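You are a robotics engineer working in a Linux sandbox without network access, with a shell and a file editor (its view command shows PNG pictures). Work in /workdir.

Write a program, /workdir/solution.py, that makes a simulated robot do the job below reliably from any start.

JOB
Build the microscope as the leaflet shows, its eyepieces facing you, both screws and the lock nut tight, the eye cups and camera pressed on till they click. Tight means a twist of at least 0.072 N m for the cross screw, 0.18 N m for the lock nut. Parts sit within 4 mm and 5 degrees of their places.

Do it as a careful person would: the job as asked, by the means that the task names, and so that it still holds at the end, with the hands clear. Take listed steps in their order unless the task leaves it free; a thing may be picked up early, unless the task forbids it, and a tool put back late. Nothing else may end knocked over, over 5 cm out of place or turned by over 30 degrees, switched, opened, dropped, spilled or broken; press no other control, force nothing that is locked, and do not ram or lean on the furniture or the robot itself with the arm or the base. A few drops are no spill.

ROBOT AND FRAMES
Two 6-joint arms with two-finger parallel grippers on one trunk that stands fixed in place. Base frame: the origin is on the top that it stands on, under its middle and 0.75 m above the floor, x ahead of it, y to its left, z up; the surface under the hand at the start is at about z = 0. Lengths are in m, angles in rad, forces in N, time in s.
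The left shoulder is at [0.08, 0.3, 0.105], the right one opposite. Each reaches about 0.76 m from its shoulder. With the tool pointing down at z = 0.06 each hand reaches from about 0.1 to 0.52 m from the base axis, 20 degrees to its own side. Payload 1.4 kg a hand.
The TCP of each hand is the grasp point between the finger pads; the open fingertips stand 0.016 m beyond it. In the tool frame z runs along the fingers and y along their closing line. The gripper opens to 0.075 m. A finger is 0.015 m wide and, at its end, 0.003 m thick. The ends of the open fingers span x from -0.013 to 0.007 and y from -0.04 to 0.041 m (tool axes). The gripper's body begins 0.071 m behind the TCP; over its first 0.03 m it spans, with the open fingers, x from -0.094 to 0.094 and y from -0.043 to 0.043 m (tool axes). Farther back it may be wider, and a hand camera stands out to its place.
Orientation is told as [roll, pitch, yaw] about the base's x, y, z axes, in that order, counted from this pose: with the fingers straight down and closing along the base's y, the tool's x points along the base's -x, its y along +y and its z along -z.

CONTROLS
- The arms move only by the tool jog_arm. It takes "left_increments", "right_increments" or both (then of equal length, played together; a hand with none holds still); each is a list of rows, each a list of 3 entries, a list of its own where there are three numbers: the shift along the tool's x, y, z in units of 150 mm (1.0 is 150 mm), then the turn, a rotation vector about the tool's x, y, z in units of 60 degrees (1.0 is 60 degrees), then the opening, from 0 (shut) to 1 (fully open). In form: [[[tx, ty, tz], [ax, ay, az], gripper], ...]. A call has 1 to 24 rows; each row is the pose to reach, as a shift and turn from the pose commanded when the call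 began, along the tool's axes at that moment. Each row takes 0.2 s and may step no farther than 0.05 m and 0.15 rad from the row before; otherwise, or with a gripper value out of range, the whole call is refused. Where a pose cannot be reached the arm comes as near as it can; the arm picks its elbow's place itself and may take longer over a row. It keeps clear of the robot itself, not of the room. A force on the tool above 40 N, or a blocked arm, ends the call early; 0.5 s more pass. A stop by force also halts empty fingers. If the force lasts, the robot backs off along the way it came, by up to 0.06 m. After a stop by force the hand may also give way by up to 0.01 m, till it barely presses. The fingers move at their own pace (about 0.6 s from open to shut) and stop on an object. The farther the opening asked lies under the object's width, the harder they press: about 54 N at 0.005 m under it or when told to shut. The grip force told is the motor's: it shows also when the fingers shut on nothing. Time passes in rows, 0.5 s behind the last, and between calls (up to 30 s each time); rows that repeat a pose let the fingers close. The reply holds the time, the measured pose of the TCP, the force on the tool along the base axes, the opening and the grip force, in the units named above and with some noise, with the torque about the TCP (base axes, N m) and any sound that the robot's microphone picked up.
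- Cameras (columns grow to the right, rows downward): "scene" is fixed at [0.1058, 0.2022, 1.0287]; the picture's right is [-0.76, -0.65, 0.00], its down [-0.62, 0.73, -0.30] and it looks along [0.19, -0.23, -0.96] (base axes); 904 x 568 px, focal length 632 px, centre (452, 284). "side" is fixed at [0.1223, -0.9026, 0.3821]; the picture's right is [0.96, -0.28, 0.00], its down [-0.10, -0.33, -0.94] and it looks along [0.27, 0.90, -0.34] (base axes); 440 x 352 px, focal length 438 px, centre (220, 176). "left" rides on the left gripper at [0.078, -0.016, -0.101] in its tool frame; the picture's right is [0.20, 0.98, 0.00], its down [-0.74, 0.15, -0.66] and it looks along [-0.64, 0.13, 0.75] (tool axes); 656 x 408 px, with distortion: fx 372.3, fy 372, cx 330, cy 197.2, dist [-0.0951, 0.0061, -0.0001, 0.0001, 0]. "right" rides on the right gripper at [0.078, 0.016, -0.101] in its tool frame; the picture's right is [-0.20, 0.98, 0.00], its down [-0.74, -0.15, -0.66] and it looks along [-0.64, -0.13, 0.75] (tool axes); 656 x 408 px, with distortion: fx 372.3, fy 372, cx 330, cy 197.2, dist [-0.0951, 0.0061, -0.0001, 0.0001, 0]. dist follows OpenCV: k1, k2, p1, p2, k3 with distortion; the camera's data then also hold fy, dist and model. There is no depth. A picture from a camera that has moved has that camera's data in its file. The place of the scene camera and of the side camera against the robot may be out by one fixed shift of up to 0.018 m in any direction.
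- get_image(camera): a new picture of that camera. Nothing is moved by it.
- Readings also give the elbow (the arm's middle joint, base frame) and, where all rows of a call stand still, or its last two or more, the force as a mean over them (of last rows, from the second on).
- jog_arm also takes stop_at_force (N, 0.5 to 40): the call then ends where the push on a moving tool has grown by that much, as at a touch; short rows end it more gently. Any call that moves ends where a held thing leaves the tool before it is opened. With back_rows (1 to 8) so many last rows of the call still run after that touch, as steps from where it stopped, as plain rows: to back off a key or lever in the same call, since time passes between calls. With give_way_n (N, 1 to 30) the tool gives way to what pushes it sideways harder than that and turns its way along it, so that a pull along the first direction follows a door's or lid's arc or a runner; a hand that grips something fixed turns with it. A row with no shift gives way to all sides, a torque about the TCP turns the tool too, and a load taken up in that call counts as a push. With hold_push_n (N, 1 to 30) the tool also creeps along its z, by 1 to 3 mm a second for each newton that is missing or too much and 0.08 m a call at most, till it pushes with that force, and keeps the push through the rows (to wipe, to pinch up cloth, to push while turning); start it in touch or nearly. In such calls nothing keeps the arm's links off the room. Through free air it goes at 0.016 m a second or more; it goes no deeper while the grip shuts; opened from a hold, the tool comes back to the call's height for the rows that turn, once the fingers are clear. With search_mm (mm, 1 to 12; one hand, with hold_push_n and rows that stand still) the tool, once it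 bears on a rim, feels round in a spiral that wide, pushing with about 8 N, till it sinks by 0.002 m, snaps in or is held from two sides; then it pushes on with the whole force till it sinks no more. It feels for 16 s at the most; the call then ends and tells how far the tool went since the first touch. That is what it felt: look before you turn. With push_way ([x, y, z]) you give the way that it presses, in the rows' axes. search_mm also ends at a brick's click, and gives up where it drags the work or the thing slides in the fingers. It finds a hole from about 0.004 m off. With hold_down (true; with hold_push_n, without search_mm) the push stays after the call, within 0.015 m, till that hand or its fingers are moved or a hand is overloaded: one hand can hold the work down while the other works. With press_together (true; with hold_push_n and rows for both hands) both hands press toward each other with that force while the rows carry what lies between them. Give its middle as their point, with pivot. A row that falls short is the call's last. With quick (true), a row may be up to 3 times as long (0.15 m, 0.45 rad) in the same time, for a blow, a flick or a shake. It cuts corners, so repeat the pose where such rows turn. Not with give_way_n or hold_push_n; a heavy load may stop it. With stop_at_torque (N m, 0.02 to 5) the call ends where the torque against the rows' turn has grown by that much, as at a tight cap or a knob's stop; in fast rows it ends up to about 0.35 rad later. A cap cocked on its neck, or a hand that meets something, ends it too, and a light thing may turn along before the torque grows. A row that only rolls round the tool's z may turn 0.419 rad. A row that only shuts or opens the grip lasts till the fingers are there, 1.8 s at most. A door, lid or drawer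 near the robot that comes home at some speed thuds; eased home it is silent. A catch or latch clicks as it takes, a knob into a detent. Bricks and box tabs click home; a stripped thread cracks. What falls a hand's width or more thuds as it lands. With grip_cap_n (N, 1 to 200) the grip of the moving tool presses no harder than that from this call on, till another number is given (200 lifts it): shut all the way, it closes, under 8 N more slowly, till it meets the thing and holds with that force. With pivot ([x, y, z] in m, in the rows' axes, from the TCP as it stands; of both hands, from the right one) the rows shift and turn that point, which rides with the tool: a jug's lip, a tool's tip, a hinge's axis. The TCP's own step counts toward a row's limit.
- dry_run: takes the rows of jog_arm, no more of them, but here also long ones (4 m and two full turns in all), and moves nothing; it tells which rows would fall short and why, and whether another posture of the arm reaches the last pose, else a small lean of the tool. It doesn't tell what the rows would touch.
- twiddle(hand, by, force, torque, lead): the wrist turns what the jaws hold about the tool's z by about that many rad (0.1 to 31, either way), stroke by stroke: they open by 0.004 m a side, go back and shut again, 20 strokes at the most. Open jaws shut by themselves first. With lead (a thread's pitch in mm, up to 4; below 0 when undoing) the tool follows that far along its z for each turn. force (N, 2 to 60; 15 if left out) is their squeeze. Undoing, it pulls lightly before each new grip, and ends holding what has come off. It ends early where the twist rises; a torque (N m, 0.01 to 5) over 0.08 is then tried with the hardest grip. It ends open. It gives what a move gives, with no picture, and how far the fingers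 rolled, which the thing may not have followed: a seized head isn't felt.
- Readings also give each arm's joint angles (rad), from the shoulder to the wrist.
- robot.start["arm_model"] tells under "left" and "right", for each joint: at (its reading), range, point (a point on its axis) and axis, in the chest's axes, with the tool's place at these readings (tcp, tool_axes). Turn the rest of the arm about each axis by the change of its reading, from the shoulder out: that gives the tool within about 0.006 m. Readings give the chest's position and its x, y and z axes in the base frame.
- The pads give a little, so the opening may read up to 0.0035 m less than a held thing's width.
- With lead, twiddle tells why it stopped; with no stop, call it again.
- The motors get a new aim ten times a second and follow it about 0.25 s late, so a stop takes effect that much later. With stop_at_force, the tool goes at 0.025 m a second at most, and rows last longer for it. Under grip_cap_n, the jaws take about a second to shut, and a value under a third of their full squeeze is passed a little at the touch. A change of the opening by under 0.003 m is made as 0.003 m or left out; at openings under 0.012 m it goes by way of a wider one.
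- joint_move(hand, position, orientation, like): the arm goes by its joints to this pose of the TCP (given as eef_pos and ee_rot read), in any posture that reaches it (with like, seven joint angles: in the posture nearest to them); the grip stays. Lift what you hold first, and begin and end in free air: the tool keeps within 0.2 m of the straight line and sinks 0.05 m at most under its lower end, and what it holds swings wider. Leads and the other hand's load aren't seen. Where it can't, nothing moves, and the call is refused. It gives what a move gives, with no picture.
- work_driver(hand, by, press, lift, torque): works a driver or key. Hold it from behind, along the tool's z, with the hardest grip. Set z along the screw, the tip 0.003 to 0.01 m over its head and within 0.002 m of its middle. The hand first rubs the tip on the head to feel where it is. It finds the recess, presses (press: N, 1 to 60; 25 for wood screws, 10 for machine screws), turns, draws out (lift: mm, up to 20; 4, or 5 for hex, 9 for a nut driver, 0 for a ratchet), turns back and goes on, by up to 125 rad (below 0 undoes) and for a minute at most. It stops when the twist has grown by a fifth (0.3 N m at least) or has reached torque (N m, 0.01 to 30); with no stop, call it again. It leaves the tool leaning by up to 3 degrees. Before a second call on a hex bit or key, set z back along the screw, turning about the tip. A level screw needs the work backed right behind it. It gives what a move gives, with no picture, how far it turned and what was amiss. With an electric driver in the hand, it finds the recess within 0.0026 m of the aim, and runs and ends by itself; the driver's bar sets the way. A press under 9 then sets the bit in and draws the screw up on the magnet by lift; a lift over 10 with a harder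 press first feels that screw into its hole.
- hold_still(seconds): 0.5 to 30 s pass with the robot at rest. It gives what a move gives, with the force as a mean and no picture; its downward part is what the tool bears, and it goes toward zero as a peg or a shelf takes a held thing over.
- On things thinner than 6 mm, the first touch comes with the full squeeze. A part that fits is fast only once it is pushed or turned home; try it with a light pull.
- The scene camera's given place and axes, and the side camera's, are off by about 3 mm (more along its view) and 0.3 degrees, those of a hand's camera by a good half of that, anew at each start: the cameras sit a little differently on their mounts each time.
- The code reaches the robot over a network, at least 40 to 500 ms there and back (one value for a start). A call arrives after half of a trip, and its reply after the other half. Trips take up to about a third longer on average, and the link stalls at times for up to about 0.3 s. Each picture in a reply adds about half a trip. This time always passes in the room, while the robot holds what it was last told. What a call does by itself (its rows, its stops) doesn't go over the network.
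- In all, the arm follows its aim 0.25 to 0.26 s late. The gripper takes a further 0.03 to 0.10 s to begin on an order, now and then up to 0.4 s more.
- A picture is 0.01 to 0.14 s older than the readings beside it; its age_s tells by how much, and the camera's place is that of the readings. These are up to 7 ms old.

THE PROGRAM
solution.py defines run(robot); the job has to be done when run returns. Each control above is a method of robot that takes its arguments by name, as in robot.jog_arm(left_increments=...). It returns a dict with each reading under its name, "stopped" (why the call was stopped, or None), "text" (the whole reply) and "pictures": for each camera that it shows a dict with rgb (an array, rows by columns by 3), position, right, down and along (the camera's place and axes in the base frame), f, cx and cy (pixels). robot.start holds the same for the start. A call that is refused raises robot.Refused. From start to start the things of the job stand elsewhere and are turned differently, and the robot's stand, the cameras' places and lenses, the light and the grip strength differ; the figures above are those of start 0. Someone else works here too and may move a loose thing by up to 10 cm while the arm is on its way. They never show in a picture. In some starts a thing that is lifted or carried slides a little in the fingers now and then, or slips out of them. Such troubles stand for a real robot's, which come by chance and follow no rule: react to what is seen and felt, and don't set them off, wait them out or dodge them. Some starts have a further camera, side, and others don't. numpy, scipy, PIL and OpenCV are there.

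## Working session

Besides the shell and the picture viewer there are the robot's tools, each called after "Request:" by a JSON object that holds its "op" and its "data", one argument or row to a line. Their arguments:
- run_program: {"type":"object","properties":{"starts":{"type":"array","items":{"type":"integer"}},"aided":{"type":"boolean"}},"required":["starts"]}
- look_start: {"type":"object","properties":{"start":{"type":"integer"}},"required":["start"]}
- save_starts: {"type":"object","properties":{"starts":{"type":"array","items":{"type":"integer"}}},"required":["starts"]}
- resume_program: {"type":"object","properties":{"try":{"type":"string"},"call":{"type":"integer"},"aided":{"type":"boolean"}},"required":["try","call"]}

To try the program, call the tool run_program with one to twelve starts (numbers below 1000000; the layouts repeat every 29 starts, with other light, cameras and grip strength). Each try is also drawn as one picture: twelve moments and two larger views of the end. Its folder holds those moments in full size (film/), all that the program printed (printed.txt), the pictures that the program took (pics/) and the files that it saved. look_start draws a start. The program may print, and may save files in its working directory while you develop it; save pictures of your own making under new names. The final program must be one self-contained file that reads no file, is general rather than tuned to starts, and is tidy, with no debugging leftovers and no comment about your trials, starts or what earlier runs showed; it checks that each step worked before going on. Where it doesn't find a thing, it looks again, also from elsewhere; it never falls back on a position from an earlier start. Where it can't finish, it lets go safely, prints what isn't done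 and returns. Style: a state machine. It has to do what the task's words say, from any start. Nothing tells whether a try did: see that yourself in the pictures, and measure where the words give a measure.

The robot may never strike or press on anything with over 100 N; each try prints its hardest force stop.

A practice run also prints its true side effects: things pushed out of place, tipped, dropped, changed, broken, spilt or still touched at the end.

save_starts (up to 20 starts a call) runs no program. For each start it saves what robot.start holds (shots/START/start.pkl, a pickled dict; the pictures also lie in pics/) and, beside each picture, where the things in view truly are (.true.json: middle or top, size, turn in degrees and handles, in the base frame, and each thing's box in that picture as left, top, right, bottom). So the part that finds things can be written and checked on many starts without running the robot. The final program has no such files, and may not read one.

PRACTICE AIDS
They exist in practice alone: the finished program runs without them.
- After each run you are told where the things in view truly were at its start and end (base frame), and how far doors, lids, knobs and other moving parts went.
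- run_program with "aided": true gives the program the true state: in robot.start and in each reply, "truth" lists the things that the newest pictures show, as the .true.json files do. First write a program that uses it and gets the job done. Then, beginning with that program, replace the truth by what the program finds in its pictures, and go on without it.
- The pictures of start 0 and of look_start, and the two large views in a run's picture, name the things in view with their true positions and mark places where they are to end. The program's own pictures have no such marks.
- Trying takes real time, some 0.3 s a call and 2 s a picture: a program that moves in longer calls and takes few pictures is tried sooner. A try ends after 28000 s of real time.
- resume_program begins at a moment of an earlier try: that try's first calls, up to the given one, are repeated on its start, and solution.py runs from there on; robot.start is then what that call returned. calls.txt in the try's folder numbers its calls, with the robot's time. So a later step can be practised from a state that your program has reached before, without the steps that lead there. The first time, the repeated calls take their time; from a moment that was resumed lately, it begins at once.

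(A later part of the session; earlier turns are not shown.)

```bash
cd /workdir; cat src/c_parts.py src/g_world.py
```

```text
from b_shape import *
# ---------------------------------------------------------------------------------------------
# The kit. Each part stands on its z = 0; its front is toward -y.

UP = np.array([0.0, 0, 1])
DOWN = np.diag([-1.0, 1, -1, 1])
LEANS = (0, 10, 20, 27, 33, 39, 45, 51, 57, 64, 72)


class Grip:
    """The tool's pose in a part's frame, and the width between the pads."""

    def __init__(self, T, width, cost, lean):
        self.T, self.width, self.cost, self.lean = T, width, cost, lean


def pinch(point, headings, width, cost=0.0, spots=((-1, 6),), leans=LEANS, frame=np.eye(4)):
    """Grips that close on a point of a part. A heading is the way the fingers lean; they close across it.

    A spot is the place (x, z) on the pads, in the tool frame, that meets the point."""
    return [Grip(frame @ mm(*point) @ rz(heading * DEG) @ ry(-lean * DEG) @ DOWN @ rz(flip) @ mm(-x, 0, -z),
                 width * MM, cost + 0.01 * z, lean)
            for heading in headings for lean in leans for flip in (0, math.pi) for x, z in spots]


class Kind:
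    """A kind of thing: its shape, how many turns leave it alike (0: all), its mass and its grips.

    gap is how near the fingers may come to other things when they take it."""

    def __init__(self, name, solids, folds, mass=0.0, grips=(), step=1.5, squeeze=200, rests=(np.eye(4),), gap=0.8, blur=0.35):
        self.name, self.shape, self.folds, self.mass, self.gap = name, Shape(solids, step, blur), folds, mass, gap * MM
        self.grips, self.squeeze, self.rests, self.colour = list(grips), squeeze, rests, solids[0].colour
        self.colours = [2 * solid.colour + side for solid in solids[:2] for side in (0, 1)]
        self.turns = [rz(2 * math.pi * k / (folds or 24)) for k in range(folds or 24)]
        self.skin = np.vstack([solid.skin(6 * self.shape.step) for solid in solids])
        self.sizes = np.array([0.12 if self.colour in (STEEL, PINE) else 0.55, 2.0]) * self.shape.radius


def dots(z, d, x, y=0):
    """A pair of dark holes in a face."""
    return [Solid(BLACK, (z - 1, z + 0.05), d=d, at=(s * x, y), weight=3, ends=(1,)) for s in (1, -1)]


def sleeve(colour, height):
    return Solid(colour, (0, height), box=(36, 32), hole=(24.5, 20.5), bevel=0.6)


SIDES, ENDS, ROUND = (90, -90), (0, 180), range(0, 360, 30)
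TIPS = ((0, 12), (4, 12.5), (-3, 12.5))
CORNERS_OF_PADS = ((0, 13), (4, 13.5), (-3, 13.5))
LYING = mm(0, 0, 2.5) @ ry(83.5 * DEG)
OCULAR = mm(0, -43.5, 52) @ rx(45 * DEG)

BASE = Kind("base", [
    Solid(WHITE, (2.7, 18), box=(160, 200), corner=10.5, bevel=1.1),
    Solid(WHITE, (18, 21), d=69.5, bore=60.4, at=(0, -30), weight=0.5),
    Solid(WHITE, (18, 21), box=(91, 47), hole=(84.4, 40.3), at=(0, 60), weight=0.5), *dots(18, 4.2, 32, 60),
    *(Solid(GREY, (18, 28.8), d=5, at=(x, -6), bevel=1) for x in (46, -46))], 1, 1.0, step=2.5)
DISC = Kind("stage disc", [Solid(BLACK, (0, 7), d=60, bevel=0.5), Solid(BLACK, (2, 3), d=60.1, ends=(1,))], 0, 0.03,
            pinch((0, 0, 5.5), [0], 60, spots=((0, 13.7), (4, 14), (-3, 14))))
CLIP = Kind("stage clip", [
    Solid(STEEL, (0, 17), d=12, bevel=0.4), Solid(BLACK, (16, 17.05), d=4.8, weight=2, ends=(1,)),
    Solid(STEEL, (7.4, 8.2), box=(29, 8.1), at=(19.5, 0), ends=(1,))], 1, 0.01,
    pinch((0, 0, 11), ENDS, 12, spots=((0, 9),)) + pinch((0, 0, 14), ROUND, 12, 0.3, TIPS[:1]), step=1)
COLUMN = Kind("column", [
    Solid(STEEL, (0, 8), box=(84, 40), bevel=0.3, ends=(1,)), Solid(STEEL, (8, 165.5), box=(24, 20), bevel=0.4),
    Solid(STEEL, (165.5, 178.6), d=7.5, bevel=0.8), *dots(8, 5.2, 32)], 2, 0.4,
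    [g for z, cost in ((150, 1.2), (115, 0.9), (80, 0.2), (50, 0))
     for g in pinch((0, 0, z), [0], 20, cost) + pinch((0, 0, z), [90], 24, cost)], step=2)
SCREW = Kind("screw", [Solid(STEEL, (0, 15), d=5, bevel=0.6), Solid(STEEL, (15, 18.9), d=8.6, bevel=0.9)], 0, 0.004,
             pinch((0, 0, 16.7), [0], 8.6, spots=CORNERS_OF_PADS, leans=LEANS + (83.5, 95, 105, 115, 125, 135))
             + pinch((9.4, 0, 3.2), [90], 19, 2.0, ((0, 13.8), (5, 14.2), (-4, 14.2)), frame=inv(LYING)),
             step=0.8, rests=[LYING], gap=-0.3, blur=0.9)
LONG = Kind("long spacer", [sleeve(BLACK, 70)], 2, 0.06,
            [g for ahead in (0, -8) for g in pinch((ahead, 0, 60), [0], 32) + pinch((0, ahead, 60), [90], 36)])
LAMP = Kind("ring lamp", [
    sleeve(GREY, 20), Solid(GREY, (0, 13.5), box=(22, 32), at=(0, -31.5), bevel=0.5),
    Solid(GREY, (0, 16), d=90, bore=56, at=(0, -90), bevel=0.5),
    Solid(YELLOW, (15, 16.1), d=78, bore=68, at=(0, -90), weight=0.6)], 1, 0.15,
    [g for y in (-4, -10) for g in pinch((0, y, 13), SIDES, 36, spots=((0, 9),), leans=LEANS + (16, 24))]
    + [g for x in (36.5, -36.5) for g in pinch((x, -90, 10), SIDES, 17, 1.0, ((0, 10),))]
    + pinch((0, -126.5, 10), ENDS, 17, 1.5, ((0, 10),)), step=2)
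SHORT = Kind("short spacer", [sleeve(RED, 20)], 2, 0.02,
             [g for ahead in (0, -8) for point, heading, width in (((ahead, 0, 13), 0, 32), ((0, ahead, 13), 90, 36))
              for g in pinch(point, [heading], width, spots=((-1, 9),))])
FOCUS = Kind("focus arm", [
    sleeve(WHITE, 50), Solid(WHITE, (0, 46), box=(38, 39), at=(0, -36.7), bevel=3),
    Solid(WHITE, (0, 15.8), d=64, bore=51, at=(0, -90), bevel=0.5),
    *(Solid(BLACK, (18.8, 33), d=32.4, frame=mm(0, -36.8, 24.3) @ ry(a * DEG), bevel=1) for a in SIDES)], 1, 0.25,
    pinch((0, -37, 27), SIDES, 66, spots=((-1, 4),)) + pinch((0, -2, 38), SIDES, 36, 0.2))
NUT = Kind("lock nut", [Solid(BLACK, (0, 17), d=32.3, bevel=1)], 0, 0.02, pinch((0, 0, 9), [0], 32, spots=((0, 11),)))
BARREL = Kind("zoom barrel", [
    Solid(BLACK, (0, 43.7), d=49.3, bevel=1), Solid(WHITE, (43.7, 56), d=58.3, bevel=0.5),
    Solid(BLACK, (56, 74.2), d=58.6, bevel=0.3), Solid(WHITE, (74.2, 91.5), d=58.3, bevel=2),
    Solid(STEEL, (91.5, 101.8), d=35.8, bevel=1), Solid(LENS, (101, 101.9), d=23.7, ends=(1,))], 0, 0.3,
    pinch((0, 0, 78), [0], 58))
HEAD = Kind("binocular head", [
    Solid(WHITE, (0, 37.8), box=(56.5, 52.5), at=(0, 6.5), bevel=2), Solid(STEEL, (37.8, 47.7), d=20, at=(0, 14.5), bevel=1),
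    Solid(WHITE, (-48, -28), box=(92, 27), frame=OCULAR, bevel=2), Solid(WHITE, (0, 18), box=(56.4, 20), at=(0, -23.5), bevel=1),
    *(Solid(BLACK, (-28, 0), d=28.2, bore=23.6, at=(x, 0), frame=OCULAR, bevel=0.3) for x in (31, -31))], 1, 0.25,
    pinch((0, 18, 27), SIDES, 56) + pinch((0, 14.5, 43.5), ROUND, 20, 0.5, TIPS[:1])
    + [g for x in (31, -31) for g in pinch((x, 0, -14), ROUND, 28.2, 1.0, leans=(0, 20, 39, 57, 75, 90), frame=OCULAR)])
EYEPIECE = Kind("eyepiece", [
    Solid(STEEL, (0, 20), d=23, bevel=0.6), Solid(BLACK, (20, 44.3), d=27.6, bevel=1.2),
    Solid(YELLOW, (25.2, 27.8), d=27.9, weight=0.5), Solid(LENS, (43, 44.5), d=18, ends=(1,))], 0, 0.03,
    pinch((0, 0, 34), [0], 27.6))
CUP = Kind("eye cup", [Solid(BLUE, (0, 16), d=34, bore=27.7, bevel=1), Solid(BLUE, (10, 12), d=28.6, bore=19.6)], 0, 0.01,
           pinch((0, 0, 9), [0], 34, spots=((0, 10),)))
TUBE = Kind("camera tube", [Solid(STEEL, (0, 33.7), d=30, bevel=1), Solid(BLACK, (33.7, 41), d=21.6, bevel=1)], 0, 0.04,
            pinch((0, 0, 23), [0], 30))
CAMERA = Kind("camera", [
    Solid(BLUE, (0, 8), d=32), Solid(BLUE, (8, 44.5), box=(40.6, 40.6), bevel=2),
    Solid(BLACK, (43, 44.6), box=(15.8, 5.7), weight=2, ends=(1,))], 2, 0.05, pinch((0, 0, 30), (0, 90), 40))

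BLOCK = Kind("wooden block", [Solid(PINE, (0, 11.3), box=(64, 24), bevel=0.4), *dots(11.3, 4.9, 18)], 2)
LEAFLET = Kind("leaflet", [Solid(PAPER, (0, 297), box=(2, 420), frame=ry(30 * DEG)),
                           Solid(PAPER, (0, 1.5), box=(150, 420), at=(80, 0), weight=0)], 1, step=6)
STAND = Shape([Solid(BLACK, (0, 40), d=120), Solid(BLACK, (0, 900), d=50)], 50)
ARM_FOOT = Shape([Solid(BLACK, (0, 22), box=(80, 204)), Solid(BLACK, (0, 150), d=110)], 50)


class Thread:
    """A thread's travel and pitch, the twist that shows it is tight, the squeeze, and the fingertips' height on its head."""

    def __init__(self, travel, pitch, twist, squeeze, over):
        self.travel, self.pitch, self.twist, self.squeeze, self.over = travel * MM, pitch * MM, twist, squeeze, over * MM


class Step:
    """A part's place on another one, how deep it goes into or over it, and how far short the hand may let go.

    A part that spins is free to turn in its seat."""

    def __init__(self, name, kind, carrier, seat, depth, short=0.0, thread=None, clicks=False, spins=False):
        self.name, self.kind, self.carrier, self.seat = name, kind, carrier, seat
        self.depth, self.short, self.thread, self.clicks, self.spins = depth * MM, short * MM, thread, clicks, spins
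        self.play = spread(0.25 * MM, np.array([0.3, 0.3, 4 if spins else 0.7 if kind.folds else 0.1]))


SWING = math.atan2(24, 46)
STEPS = [
    Step("stage disc", DISC, "base", mm(0, -30, 18), 3, short=1.5),
    Step("left clip", CLIP, "base", mm(-46, -6, 18) @ rz(-SWING), 11, spins=True),
    Step("right clip", CLIP, "base", mm(46, -6, 18) @ rz(math.pi + SWING), 11, spins=True),
    Step("column", COLUMN, "base", mm(0, 60, 18), 3),
    Step("left screw", SCREW, "base", mm(-32, 60, 11), 15, 7.5, Thread(5, 0.8, 0.08, 55, -1.6)),
    Step("right screw", SCREW, "base", mm(32, 60, 11), 15, 7.5, Thread(5, 0.8, 0.08, 55, -1.6)),
    Step("long spacer", LONG, "column", mm(0, 0, 8), 157.5),
    Step("ring lamp", LAMP, "column", mm(0, 0, 78), 87.5),
    Step("short spacer", SHORT, "column", mm(0, 0, 98), 67.5),
    Step("focus arm", FOCUS, "column", mm(0, 0, 118), 47.5),
    Step("lock nut", NUT, "column", mm(0, 0, 168), 10.6, 9, Thread(9, 1.25, 0.2, 30, 4)),
    Step("zoom barrel", BARREL, "focus arm", mm(0, -90, -28), 44),
    Step("binocular head", HEAD, "zoom barrel", mm(0, 0, 91.7), 10, spins=True),
    Step("left eyepiece", EYEPIECE, "binocular head", OCULAR @ mm(-31, 0, -20), 20),
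    Step("right eyepiece", EYEPIECE, "binocular head", OCULAR @ mm(31, 0, -20), 20),
    Step("left eye cup", CUP, "binocular head", OCULAR @ mm(-31, 0, 16), 8, clicks=True),
    Step("right eye cup", CUP, "binocular head", OCULAR @ mm(31, 0, 16), 8, clicks=True),
    Step("camera tube", TUBE, "binocular head", mm(0, 14.5, 37.8), 10),
    Step("camera", CAMERA, "binocular head", mm(0, 14.5, 71.5), 7.5, clicks=True, spins=True),
]
from f_belief import *
# ---------------------------------------------------------------------------------------------
# The things on the table, followed from picture to picture.


def on_table(T, metres, degrees):
    """The covariance of a thing that rests on the table and may slide and turn there."""
    A = adjoint(inv(T) @ shift(T[0, 3], T[1, 3], 0))
    return A @ spread((metres, metres, 0.05 * MM), np.array([0.03, 0.03, degrees])) @ A.T


def loosely(shape, metres, degrees):
    """The covariance of a thing that may shift any way and turn about its middle."""
    A = adjoint(pose(shape.centre))
    return A @ spread(metres, degrees) @ A.T


class Thing(Frame):
    """A part or fixture. grain is the finest pixel size at which its kind has been checked."""

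    def __init__(self, belief, kind):
        super().__init__(belief, None, np.eye(4), np.zeros((6, 6)))
        self.kind, self.shape, self.known, self.grain, self.play = kind, kind.shape, False, math.inf, np.zeros((6, 6))

    @property
    def loose(self):
        return self.parent is None and not any(getattr(other, "parent", None) is self for other in self.belief.members)

    def put(self, T, metres, degrees):
        self.reset(None, T, on_table(T, metres, degrees if self.kind.folds or T[2, 2] < 0.9 else 0.1))
        self.known = True

    def relabel(self, T):
        """Takes a pose that leaves the thing alike as its pose."""
        A, P = adjoint(inv(T) @ self.T), self.belief.P
        self.local = self.local @ inv(self.T) @ T
        P[self.slot] = A @ P[self.slot]
        P[:, self.slot] = P[:, self.slot] @ A.T

    def nudged(self):
        """The covariance of an unnoticed push or slip."""
        if self.parent is None:
            return on_table(self.T, 5 * MM, 6 if self.kind.folds or self.T[2, 2] < 0.9 else 0.1)
        return loosely(self.shape, 3 * MM, np.array([4, 4, 6 if self.kind.folds else 0.1]))


class View:
    """A picture, the camera that took it, and how well each thing was seen in it."""

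    def __init__(self, picture, camera):
        self.picture, self.camera = picture, camera
        self.quality, self.amount = {}, {}

    def shows(self, thing):
        return self.quality.get(thing, 0.0) > SEEN

    def lacks(self, thing):
        return thing in self.quality and self.amount[thing] > 20 and not self.shows(thing)


SEEN = 0.45
ROBOT = [(STAND, np.eye(4))] + [(ARM_FOOT, shift(x, y, 0)) for x, y, _ in ROOT.values()]


def note(*words):
    pass


class Table:
    """A map of where the table has been seen bare, and where something unknown lies on it."""

    CELL, CORNER, SIZE, CLUTTER = 5 * MM, np.array([-0.06, -0.9]), (160, 300), 0.028

    def __init__(self):
        self.points = np.c_[np.indices(self.SIZE).reshape(2, -1).T * self.CELL + self.CORNER, np.zeros(np.prod(self.SIZE))]
        self.bare, self.taken = np.zeros(self.SIZE, bool), np.zeros(self.SIZE, bool)
        self.room = np.ones(self.SIZE)

    def spacing(self, mask):
        return cv2.distanceTransform(mask.astype(np.uint8), cv2.DIST_L2, 5).clip(0, 200) * self.CELL

    def mark(self, bare, taken, things):
        named = np.zeros(self.SIZE, np.uint8)
        for thing in things:
            cells = (apply(thing.T, thing.kind.skin)[:, :2] - self.CORNER) / self.CELL
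            cv2.fillConvexPoly(named, cv2.convexHull(np.round(cells[:, ::-1]).astype(np.int32)), 1)
        self.bare |= bare.reshape(self.SIZE)
        self.taken = (self.taken | taken.reshape(self.SIZE)) & (self.spacing(named == 0) > 0.02)
        self.room = self.spacing(self.bare | ~self.taken)

    def distances(self, points):
        """How far points are from the table and from the unknown things on it."""
        i, j = np.clip(np.round((points[:, :2] - self.CORNER) / self.CELL).astype(int), 0, np.array(self.SIZE) - 1).T
        return np.minimum(points[:, 2], np.hypot(self.room[i, j], np.maximum(points[:, 2] - self.CLUTTER, 0)))

    def clear_points(self, radius):
        x, y, _ = self.points.T
        return self.points[(self.spacing(self.bare).ravel() > radius) & (x > 0.05) & (x < 0.62)][::3]


class World:
    def __init__(self, start):
        self.belief = Belief()
        self.tools = {hand: Tool(self.belief, hand, inverse(hand, told_pose(start, hand))) for hand in HANDS}
        self.cameras = {hand: tool.camera for hand, tool in self.tools.items()}
        self.cameras["scene"] = Frame(self.belief, None, camera_pose(start["pictures"]["scene"]), spread(10 * MM, 0.5))
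        self.things = [Thing(self.belief, kind) for kind in [BASE, *(step.kind for step in STEPS), BLOCK, LEAFLET, LEAFLET]]
        self.base, self.table, self.refused = self.things[0], Table(), []
        self.blanks = {hand: Picture(start["pictures"][hand]) for hand in HANDS}

    def known(self):
        return [thing for thing in self.things if thing.known]

    def movable(self):
        return [thing for thing in self.known() if thing.loose and thing.kind.grips]

    def built(self):
        return [thing for thing in self.known() if thing is self.base or isinstance(thing.parent, Thing)]

    def may_hold(self, place):
        """Whether a place is near enough to the base for a part of its kit to lie there."""
        return abs(place[1] - self.base.T[1, 3]) < 0.52 if self.base.known else place[1] < 0.45

    def unknown_height(self):
        """How high the tallest part stands that has not been found."""
        return max([t.shape.high[2] for t in self.things[:-3] if not t.known], default=0.0)

    def hide_fingers(self, picture, hand, opening):
        for hull in finger_hulls(hand, opening):
            picture.cover(apply(inv(self.cameras[hand].local), hull), 4, picture.free)

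    def blank(self, hand, opening):
        """A picture that only tells which part of a hand camera's view the fingers leave free."""
        picture = copy.copy(self.blanks[hand])
        picture.free = picture.free.copy()
        self.hide_fingers(picture, hand, opening)
        return picture

    def view(self, data, name):
        """Makes a view of a camera's picture, with the robot masked out."""
        picture, camera = Picture(data), self.cameras[name]
        back = inv(camera.T)
        for hand, tool in self.tools.items():
            if hand == name:
                self.hide_fingers(picture, hand, tool.width)
            else:
                picture.cover_balls(moved(back, tool.balls(tool.q, tool.width)))
        return View(picture, camera)

    def fit(self, view, thing, extra=0.0):
        back = inv(view.camera.T)
        bodies = [(t.shape, t.T) for t in [thing] + [t for t in view.amount if t is not thing and t.known]] + ROBOT
        return Fit(view.picture, [(shape, back @ T) for shape, T in bodies], thing.doubt(view.camera) + extra)

    def observe(self, view, thing, steady=False):
        """Fits a thing to a view and corrects the belief by it. A steady thing is sought farther off only if it isn't seen."""
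        best, tool = self.fit(view, thing), view.camera.parent
        view.amount[thing] = best.amount
        if best.amount < 6:
            return
        if best.solve().quality < (SEEN if steady else 0.7) and best.amount > 15 and not isinstance(thing.parent, Thing):
            wide = self.fit(view, thing, thing.nudged()).solve()
            moves = best.edges.jacobian(view.picture, best.guess) @ (wide.x - best.x)
            if wide.quality > max(best.quality + 0.15, 0.7 if steady else 0.55) and np.abs(moves).max() > 2.5:
                note("  nudged", thing.kind.name, best.quality, wide.quality, wide.x)
                thing.loosen(thing.nudged())
                if tool and not any(view.shows(t) and t.parent is not tool for t in view.quality):
                    tool.loosen(6 * tool.wobble())
                best = wide
        view.quality[thing] = best.quality if best.misfit < 40 else 0.0
        if view.shows(thing):
            self.belief.observe(thing.against(view.camera)[1], *best.information())

    def follow(self, view, steady=None):
        """Fits the known things to a view, the plainest first."""
        back = inv(view.camera.T)
        view.amount = {t: 0.0 for t in self.known() if view.picture.may_show(apply(back @ t.T, t.shape.centre), t.shape.radius)}
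        amounts = {t: self.fit(view, t).amount * (3 if t.kind is BASE else 1) for t in view.amount if t.kind is not LEAFLET}
        for thing in sorted(amounts, key=lambda t: -amounts[t]):
            self.observe(view, thing, thing is steady)
        return view
```

```bash
cd /workdir; cat src/i_plan.py src/h_space.py
```

```text
from h_space import *
# ---------------------------------------------------------------------------------------------
# Choosing grips, and places on the table to change them.

APPROACH, HOVER = 40 * MM, 17 * MM
BODY_GAP, JOINT_GAP = 4 * MM, 0.07
LOW_POINTS = np.array([(x * MM, y * MM, z * MM, 1) for x, z in ((7, 16), (-6, 16), (-94, -59), (90, -100)) for y in (3, -3)]).T


class Stance:
    """A hand at a part: the part's pose, the grip, the way in which the open hand comes and goes, and the poses it passes."""

    def __init__(self, hand, T, grip, way, opening, poses, cost):
        self.hand, self.T, self.grip, self.way, self.opening, self.poses = hand, T, grip, way, opening, poses
        self.cost = cost + grip.cost + 0.15 * (hand == "left")


def cheapest(options):
    return sorted(filter(None, options), key=lambda option: option.cost)


@functools.lru_cache(None)
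def sound_grips(kind):
    """The grips in which nothing but the pads meets the part."""
    def sound(grip):
        balls = moved(grip.T, hand_balls("right", grip.width + 2.5 * MM))
        d = kind.shape.distance(balls[:, :3]) - balls[:, 3] * (balls[:, 3] > 5 * MM)
        return d.min() > 0 and d[2 * len(FINGER):].min() > BODY_GAP
    return [grip for grip in kind.grips if sound(grip)]


class Planner:
    """Plans the handling of one thing. The things in ignored count as taken away."""

    def __init__(self, world, thing, ignored=()):
        self.world, self.thing, self.kind = world, thing, thing.kind
        self.others = [(t.shape, t.T) for t in world.known() if t is not thing and t not in ignored]
        self.spaces = {hand: Space(world, hand, self.others, True) for hand in HANDS}
        self.grips = sound_grips(self.kind)

    def strain(self, hand, T):
        """What a tool pose costs the joints; infinite where they don't reach it."""
        q = self.world.tools[hand].rough_joints(T)
        room = joint_room(q)
        if room < JOINT_GAP or any(hand == h and np.abs(q - other).max() < 0.2 for h, other in self.world.refused):
            return math.inf
        return 0.03 / room + 0.1 * abs(q[4]) + 0.05 * abs(q[5]) + 0.2 * max(1.1 - q[2], 0)

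    def near(self, hand, T):
        return norm(apply(T, self.kind.shape.centre) - ROOT[hand]) < 0.76 + self.kind.shape.radius

    def crowding(self, hand, poses, opening):
        """What the nearness of things costs along these tool poses; infinite where the hand meets one."""
        space, worst = self.spaces[hand], 0.0
        for T in poses:
            q = space.tool.rough_joints(T)
            if joint_room(q) < JOINT_GAP - 0.03:
                return math.inf
            finger, body, _ = space.gaps(q, opening, T=T)
            if finger < self.kind.gap or body < BODY_GAP:
                return math.inf
            worst = max(worst, 0.3 * MM / (finger - self.kind.gap + 0.8 * MM) + 3 * MM / body)
        return worst

    def reaches(self, hand, T, grip, rise):
        """The part's like poses in which a hand reaches a grip over the table, with the strain; the easiest first."""
        poses = T @ np.array(self.kind.turns)
        tips = (poses @ grip.T)[:, 2] @ (LOW_POINTS + np.outer((0, grip.width / 2, 0, 0), np.sign(LOW_POINTS[1])))
        found = []
        for P in poses[tips.min(1) > self.kind.gap - 0.5 * MM]:
            strain = self.strain(hand, P @ grip.T)
            if strain < math.inf:
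                found.append((strain + self.strain(hand, pose(rise) @ P @ grip.T), P))
        return sorted((option for option in found if option[0] < math.inf), key=lambda option: option[0])

    def stance(self, hand, T, grip, rise, options=None):
        """The best way to stand at the part in pose T, from where it can be raised by the vector rise."""
        for strain, P in options or self.reaches(hand, T, grip, rise):
            tool = P @ grip.T
            lifted = [pose(rise * s) @ tool for s in np.linspace(0, 1, int(norm(rise) / 0.02) + 2)]
            cost = self.crowding(hand, lifted, grip.width)
            for gape in (16 * MM, 7 * MM) if cost < math.inf else ():
                opening = min(grip.width + gape, 75 * MM)
                for way in (-tool[:3, 2], unit(UP - tool[:3, 2]), UP):
                    poses = [pose(way * APPROACH * s) @ tool for s in (0, 0.3, 0.6, 1)]
                    balls = np.vstack([moved(inv(P) @ X, hand_balls(hand, opening)) for X in poses])
                    if (self.kind.shape.distance(balls[:, :3]) - balls[:, 3]).min() > 1.5 * MM:
                        coming = self.crowding(hand, poses, opening)
                        if coming < math.inf:
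                            return Stance(hand, P, grip, way, opening, lifted + poses, strain / 2 + max(cost, coming) + 2 * MM / gape)
        return None

    def picks(self, hand, T, grips, most):
        """Up to so many stances from which the part in pose T can be lifted, the best first."""
        found = []
        reached = [(grip, self.reaches(hand, T, grip, UP * HOVER)) for grip in grips if self.near(hand, T)]
        for grip, options in sorted((r for r in reached if r[1]), key=lambda r: r[0].cost + r[1][0][0] / 2):
            found += filter(None, [self.stance(hand, T, grip, UP * HOVER, options)])
            if len(found) == most:
                break
        return cheapest(found)

    def all_picks(self):
        return cheapest(s for hand in HANDS for s in self.picks(hand, self.thing.T, self.grips, 8))

    def blindness(self, stance, step):
        """How unsure the hand's camera leaves the end of a part that hangs over its seat."""
        T = stance.T @ shift(0, 0, step.depth - step.short + 4 * MM)
        tool, picture = T @ stance.grip.T, self.world.blank(stance.hand, stance.grip.width)
        back = inv(tool @ MOUNT[stance.hand])
        bodies = [(self.kind.shape, T)] + [(t.shape, t.T) for t in self.world.built()]
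        seen, firmness = [(shape, back @ X) for shape, X in bodies], np.zeros((2, 6, 6))
        for k, (shape, X) in enumerate(seen):
            if picture.may_show(apply(X, shape.centre), shape.radius):
                edges = Edges(picture, seen, k)
                J = edges.jacobian(picture, X) @ adjoint(inv(bodies[k][1]) @ T)
                firmness[min(k, 1)] += (J.T * edges.weight * edges.plain) @ J * 0.2
        A = adjoint(inv(T) @ tool)
        priors = [A @ spread(metres, degrees) @ A.T for metres, degrees in ((1 * MM, 2), (2 * MM, 0.5))]
        doubt = sum(np.linalg.inv(np.linalg.inv(P) + H) for P, H in zip(priors, firmness))
        return math.sqrt(doubt[0, 0] + doubt[1, 1])

    def fittings(self, hand, seat, step, grips):
        """The stances at which the part can be brought home to its seat, the best first."""
        rise = seat[:3, 2] * (step.depth - step.short + HOVER)
        found = list(filter(None, [self.stance(hand, seat @ shift(0, 0, step.short), grip, rise) for grip in grips if self.near(hand, seat)]))
        for stance in found:
            stance.blind = self.blindness(stance, step)
            stance.cost += stance.blind / MM
        return cheapest(found)

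    def spots(self, near):
        """Free places on the table, the nearest to a point and the roomiest first."""
        size = min(self.kind.shape.high[:2] - self.kind.shape.centre[:2])
        points = self.world.table.clear_points(size + 0.015)
        balls = np.c_[points[:, :2], np.full(len(points), 0.08), np.zeros(len(points))]
        room = np.full(len(points), 0.09)
        for shape, T in self.others + ROBOT:
            for z in (0.004, 0.03):
                balls[:, 2] = z
                room = np.minimum(room, shape.distance(apply(inv(T), balls[:, :3])) + (0.0 if shape.high[2] > 0.03 else 0.01))
        order = np.argsort(np.linalg.norm(points[:, :2] - near[:2], axis=1) - 3 * room)
        spots = []
        for p in points[order[room[order] > size + 0.02]]:
            if all(norm(p - other) > 0.035 for other in spots):
                spots.append(p)
        return spots

    def rests(self, spot):
        """The poses in which the part can stand on a spot with room round it."""
        count = 12 // (self.kind.folds or (1 if self.kind.rests[0][2, 2] < 0.9 else 12))
        centre = self.kind.shape.centre * (1, 1, 0)
        poses = [pose(spot) @ rz(k * math.pi / 6) @ self.kind.rests[0] @ pose(-centre) for k in range(count)]
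        skin = np.c_[self.kind.skin, np.zeros(len(self.kind.skin))]
        return [T for T in poses if self.spaces["right"].distances(moved(shift(0, 0, 0.02) @ T, skin)).min() > 0.012
                and min(shape.distance(apply(inv(X) @ T, self.kind.skin)).min() for shape, X in self.others) > 0.012]

    def transfer(self, picks, spots, onward=()):
        """An errand that sets the part down on a spot, such that it can be taken from there for one of the onward stances."""
        for spot in spots[:60]:
            found = []
            for T in self.rests(spot):
                puts = ((pick, self.stance(pick.hand, T, pick.grip, UP * HOVER)) for pick in picks)
                later = cheapest(s for hand in HANDS for s in self.picks(hand, T, [o.grip for o in onward if o.hand == hand], 1))
                pick, put = next((pair for pair in puts if pair[1]), (None, None)) if later or not onward else (None, None)
                if put:
                    found.append(Errand(self.thing, pick, put, False, sum(s.cost for s in later[:1])))
            if found:
                return cheapest(found)[0]
        return None


class Errand:
    """A thing to pick up, and the stance in which it is fitted or else set down."""

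    def __init__(self, thing, pick, goal, fits, cost=0.0):
        self.thing, self.pick, self.goal, self.fits, self.cost = thing, pick, goal, fits, pick.cost + goal.cost + cost


class Fetching:
    """Chooses the next errand for a step: the fitting itself, a change of grip, or clearing something away."""

    def __init__(self, world, step, carrier):
        self.world, self.step, self.seat = world, step, carrier.T @ step.seat
        self.loose = world.movable()
        self.planners = [Planner(world, thing) for thing in self.loose if thing.kind is step.kind]

    def fittings(self, planner):
        return cheapest(s for hand in HANDS for s in planner.fittings(hand, self.seat, self.step, planner.grips))

    def direct(self, planner, fittings):
        goals = {(s.hand, s.grip): s for s in fittings}
        return cheapest(Errand(planner.thing, pick, goals[hand, pick.grip], True) for hand in HANDS
                        for pick in planner.picks(hand, planner.thing.T, [s.grip for s in fittings if s.hand == hand], 6))

    def regrip(self, planner, onward):
        spots = planner.spots((planner.thing.T[:3, 3] + self.world.base.T[:3, 3]) / 2)
        return cheapest([planner.transfer(planner.all_picks, spots, onward)] if planner.all_picks else [])

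    def errand(self, choosy):
        """A choosy search changes the grip where that gives a clearly better fitting."""
        fittings = [self.fittings(planner) for planner in self.planners]
        if not any(fittings):
            return clearing(self.world, self.fittings(Planner(self.world, self.planners[0].thing, self.loose)))
        for slack in (0.6, math.inf) if choosy else (math.inf,):
            for way in (self.direct, self.regrip):
                found = cheapest(errand for planner, options in zip(self.planners, fittings) if options
                                 for errand in way(planner, [s for s in options if s.cost < options[0].cost + slack]))
                if found:
                    return found[0]
        for planner in self.planners:
            errand = clearing(self.world, Planner(self.world, planner.thing, self.loose).all_picks, [planner.thing])
            if errand:
                return errand
        return None


def clearing(world, stances, kept=(), depth=2):
    """An errand that takes a part out of the way of one of these stances."""
    options = []
    for stance in stances:
        tool = world.tools[stance.hand]
        balls = np.vstack([tool.balls(tool.rough_joints(T), stance.opening) for T in stance.poses])
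        things = [t for t in world.movable() if t not in kept and touches(t, balls, BODY_GAP)]
        if things:
            options.append((len(things) + 0.5 * stance.cost, things, balls))
    for _, things, balls in sorted(options, key=lambda option: option[0])[:4]:
        errand = removal(world, things, balls, kept, depth)
        if errand:
            return errand
    return None


def touches(thing, balls, gap):
    return (thing.shape.distance(apply(inv(thing.T), balls[:, :3])) - balls[:, 3]).min() < gap


def removal(world, things, balls, kept=(), depth=2):
    """An errand that moves one of these things to where it is clear of the balls, or that makes room for doing so."""
    for thing in things:
        planner, size = Planner(world, thing), thing.shape.radius + 0.02
        low = np.vstack([balls[balls[:, 2] - balls[:, 3] < thing.shape.high[2] + 0.02][::5], (*world.base.T[:3, 3], 0.15)])
        spots = [p for p in planner.spots(thing.T[:3, 3]) if (np.linalg.norm(low[:, :2] - p[:2], axis=1) - low[:, 3]).min() > size]
        errand = planner.all_picks and planner.transfer(planner.all_picks, spots)
        if errand:
            return errand
    for thing in things if depth else ():
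        errand = clearing(world, Planner(world, thing, world.movable()).all_picks, [*kept, thing], depth - 1)
        if errand:
            return errand
    return None
from h_find import *
# ---------------------------------------------------------------------------------------------
# Keeping clear of things, and paths round them.

FAR, ROOMY = 0.03, 0.014
PARK = {"right": np.array([-1.2, -0.3, 1.6, 1.0, 0, 0]), "left": np.array([1.2, -0.3, 1.6, 1.0, 0, 0])}


class Space:
    """What one arm has to keep clear of: the table up to a floor, these (shape, pose) pairs and the other arm."""

    def __init__(self, world, hand, bodies, parked=False, floor=0.0):
        self.tool, other = world.tools[hand], world.tools[OTHER[hand]]
        self.table, self.floor = world.table, floor
        frames = other.frames(PARK[other.hand] if parked else other.q)
        self.other = np.vstack([arm_balls(frames), [*apply(frames[5], (-0.02, 0, -0.07)), 0.11]])
        self.bodies = [(shape, inv(T)) for shape, T in bodies + ROBOT]
        self.centres = np.array([apply(inv(back), shape.centre) for shape, back in self.bodies])
        self.radii = np.array([shape.radius for shape, _ in self.bodies])

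    def distances(self, balls, count=None):
        """How far each ball is from the first count bodies, up to FAR."""
        P, r = balls[:, :3], balls[:, 3]
        d = np.minimum(self.table.distances(P) - r, FAR)
        middle = (P.min(0) + P.max(0)) / 2
        reach = (np.linalg.norm(P - middle, axis=1) + r).max() + FAR
        for k in np.flatnonzero((np.linalg.norm(self.centres - middle, axis=1) < self.radii + reach)[:count]):
            shape, back = self.bodies[k]
            outside = np.maximum(np.abs(apply(back, P) - shape.centre) - (shape.high - shape.centre), 0)
            j = np.flatnonzero(np.sqrt((outside * outside).sum(1)) - r < d)
            if len(j):
                d[j] = np.minimum(d[j], shape.distance(apply(back, P[j])) - r[j])
        for *centre, radius in self.other[np.linalg.norm(self.other[:, :3] - middle, axis=1) < self.other[:, 3] + reach]:
            d = np.minimum(d, np.linalg.norm(P - centre, axis=1) - r - radius - 0.01)
        return d

    def gaps(self, q, opening, load=None, T=None):
        """The clearance of the fingers with their load, that of the rest of the arm, and the height over the floor."""
        frames = self.tool.frames(q)
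        balls = hand_balls(self.tool.hand, opening)
        if load is not None:
            balls = np.vstack([np.c_[load, np.zeros(len(load))], balls])
        balls = moved(frames[5] if T is None else T, balls)
        d, n = self.distances(balls), len(PALM[self.tool.hand])
        arm = arm_balls(frames)
        hand = moved(frames[5], PALM[self.tool.hand][-7:])
        own = np.linalg.norm(hand[:, None, :3] - arm[:8, :3], axis=2) - hand[:, 3:] - arm[:8, 3] + 0.01
        return d[:-n].min(), min(d[-n:].min(), self.distances(arm[2:], -2).min(), own.min()), (balls[:, 2] - balls[:, 3]).min() - self.floor

    def retreat(self, q, opening, load):
        """Joint steps along the shortest straight way out of a tight place. The tool tilts where a joint is at its end."""
        T, gaps = forward(self.tool.hand, q), np.array(self.gaps(q, opening, load))
        low, high, found = np.minimum(q, JOINT_LOW + 0.05), np.maximum(q, JOINT_HIGH - 0.05), []
        for way in (-T[:3, 2], unit(UP - T[:3, 2]), UP, unit(-T[:3, 2] * (1, 1, 0))) if gaps[:2].min() < ROOMY else ():
            steps = [q]
            while len(steps) < 15:
                p, X = steps[-1], pose(way * 0.012 * len(steps)) @ T
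                for _ in range(3):
                    J, error = joint_motions(self.tool.hand, p), twist(inv(forward(self.tool.hand, p)) @ X)
                    scale = np.array([1, 1, 1, 0.05, 0.05, 0.05])
                    step = np.linalg.lstsq(J * scale[:, None], error * scale, rcond=None)[0]
                    J[:, (p + step < low) | (p + step > high)] = 0
                    p = p + np.linalg.lstsq(J * scale[:, None], error * scale, rcond=None)[0]
                now = np.array(self.gaps(p, opening, load))
                if (now < np.minimum(gaps - 1.5 * MM, ROOMY)).any() or np.abs(p - steps[-1]).max() > 0.15 or joint_room(p) < 0:
                    break
                steps.append(p)
                if now[:2].min() > ROOMY:
                    found.append(steps[1:])
                    break
        return min(found, key=len, default=[])

    def path(self, start, goal, opening, load=None):
        """Joint waypoints from start to goal, or None."""
        direct = self.route(start, goal, opening, load, 0)
        if direct:
            return direct
        first, last = ([q] + self.retreat(q, opening, load) for q in (start, goal))
        middle = self.route(first[-1], last[-1], opening, load, 600)
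        return middle and first[1:] + middle + last[-2::-1]

    def route(self, start, goal, opening, load, attempts):
        """Grows random trees from both ends till they meet. The room asked for grows with the distance from the ends."""
        ends = np.array([start, goal])
        tight = np.array([self.gaps(q, opening, load) for q in ends]) - 0.5 * MM

        def free(q):
            away = np.abs(ends - q).max(1, keepdims=True)
            return (self.gaps(q, opening, load) >= np.minimum(tight + 0.04 * away, ROOMY).min(0)).all()

        def joined(a, b):
            n = int(np.abs(b - a) @ (0.5, 0.5, 0.4, 0.25, 0.2, 0.13) / 0.012) + 1
            return all(free(a + (b - a) * (k + 1) / n) for k in sorted(range(n), key=lambda k: -((k + 1) & -(k + 1))))

        if joined(start, goal):
            return [goal]
        rng, trees = np.random.default_rng(0), ([(start, None)], [(goal, None)])
        for attempt in range(attempts):
            side = attempt % 2
            here, there = (tree[rng.integers(len(tree))][0] for tree in (trees[side], trees[1 - side]))
            aim = here + (there - here) * rng.uniform(0, 0.7)
            aim = aim + rng.normal((0, -0.15, -0.1, -0.1, 0, 0), 0.08 + attempt / 400)
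            aim, tips = np.clip(aim, JOINT_LOW + 0.08, JOINT_HIGH - 0.08), []
            for tree in (trees[side], trees[1 - side]):
                node = min(tree, key=lambda node: norm(node[0] - aim))
                if not joined(node[0], aim):
                    break
                tips.append((aim, node))
                tree.append(tips[-1])
            if len(tips) == 2:
                first, second = (chain(tip) for tip in tips[::1 - 2 * side])
                points = first[::-1] + second[1:]
                kept = [0]
                while kept[-1] < len(points) - 1:
                    i = kept[-1]
                    kept.append(next(j for j in range(len(points) - 1, i, -1) if j == i + 1 or joined(points[i], points[j])))
                return [points[i] for i in kept[1:]]
        return None


def chain(node):
    return [node[0]] + (chain(node[1]) if node[1] else [])
```

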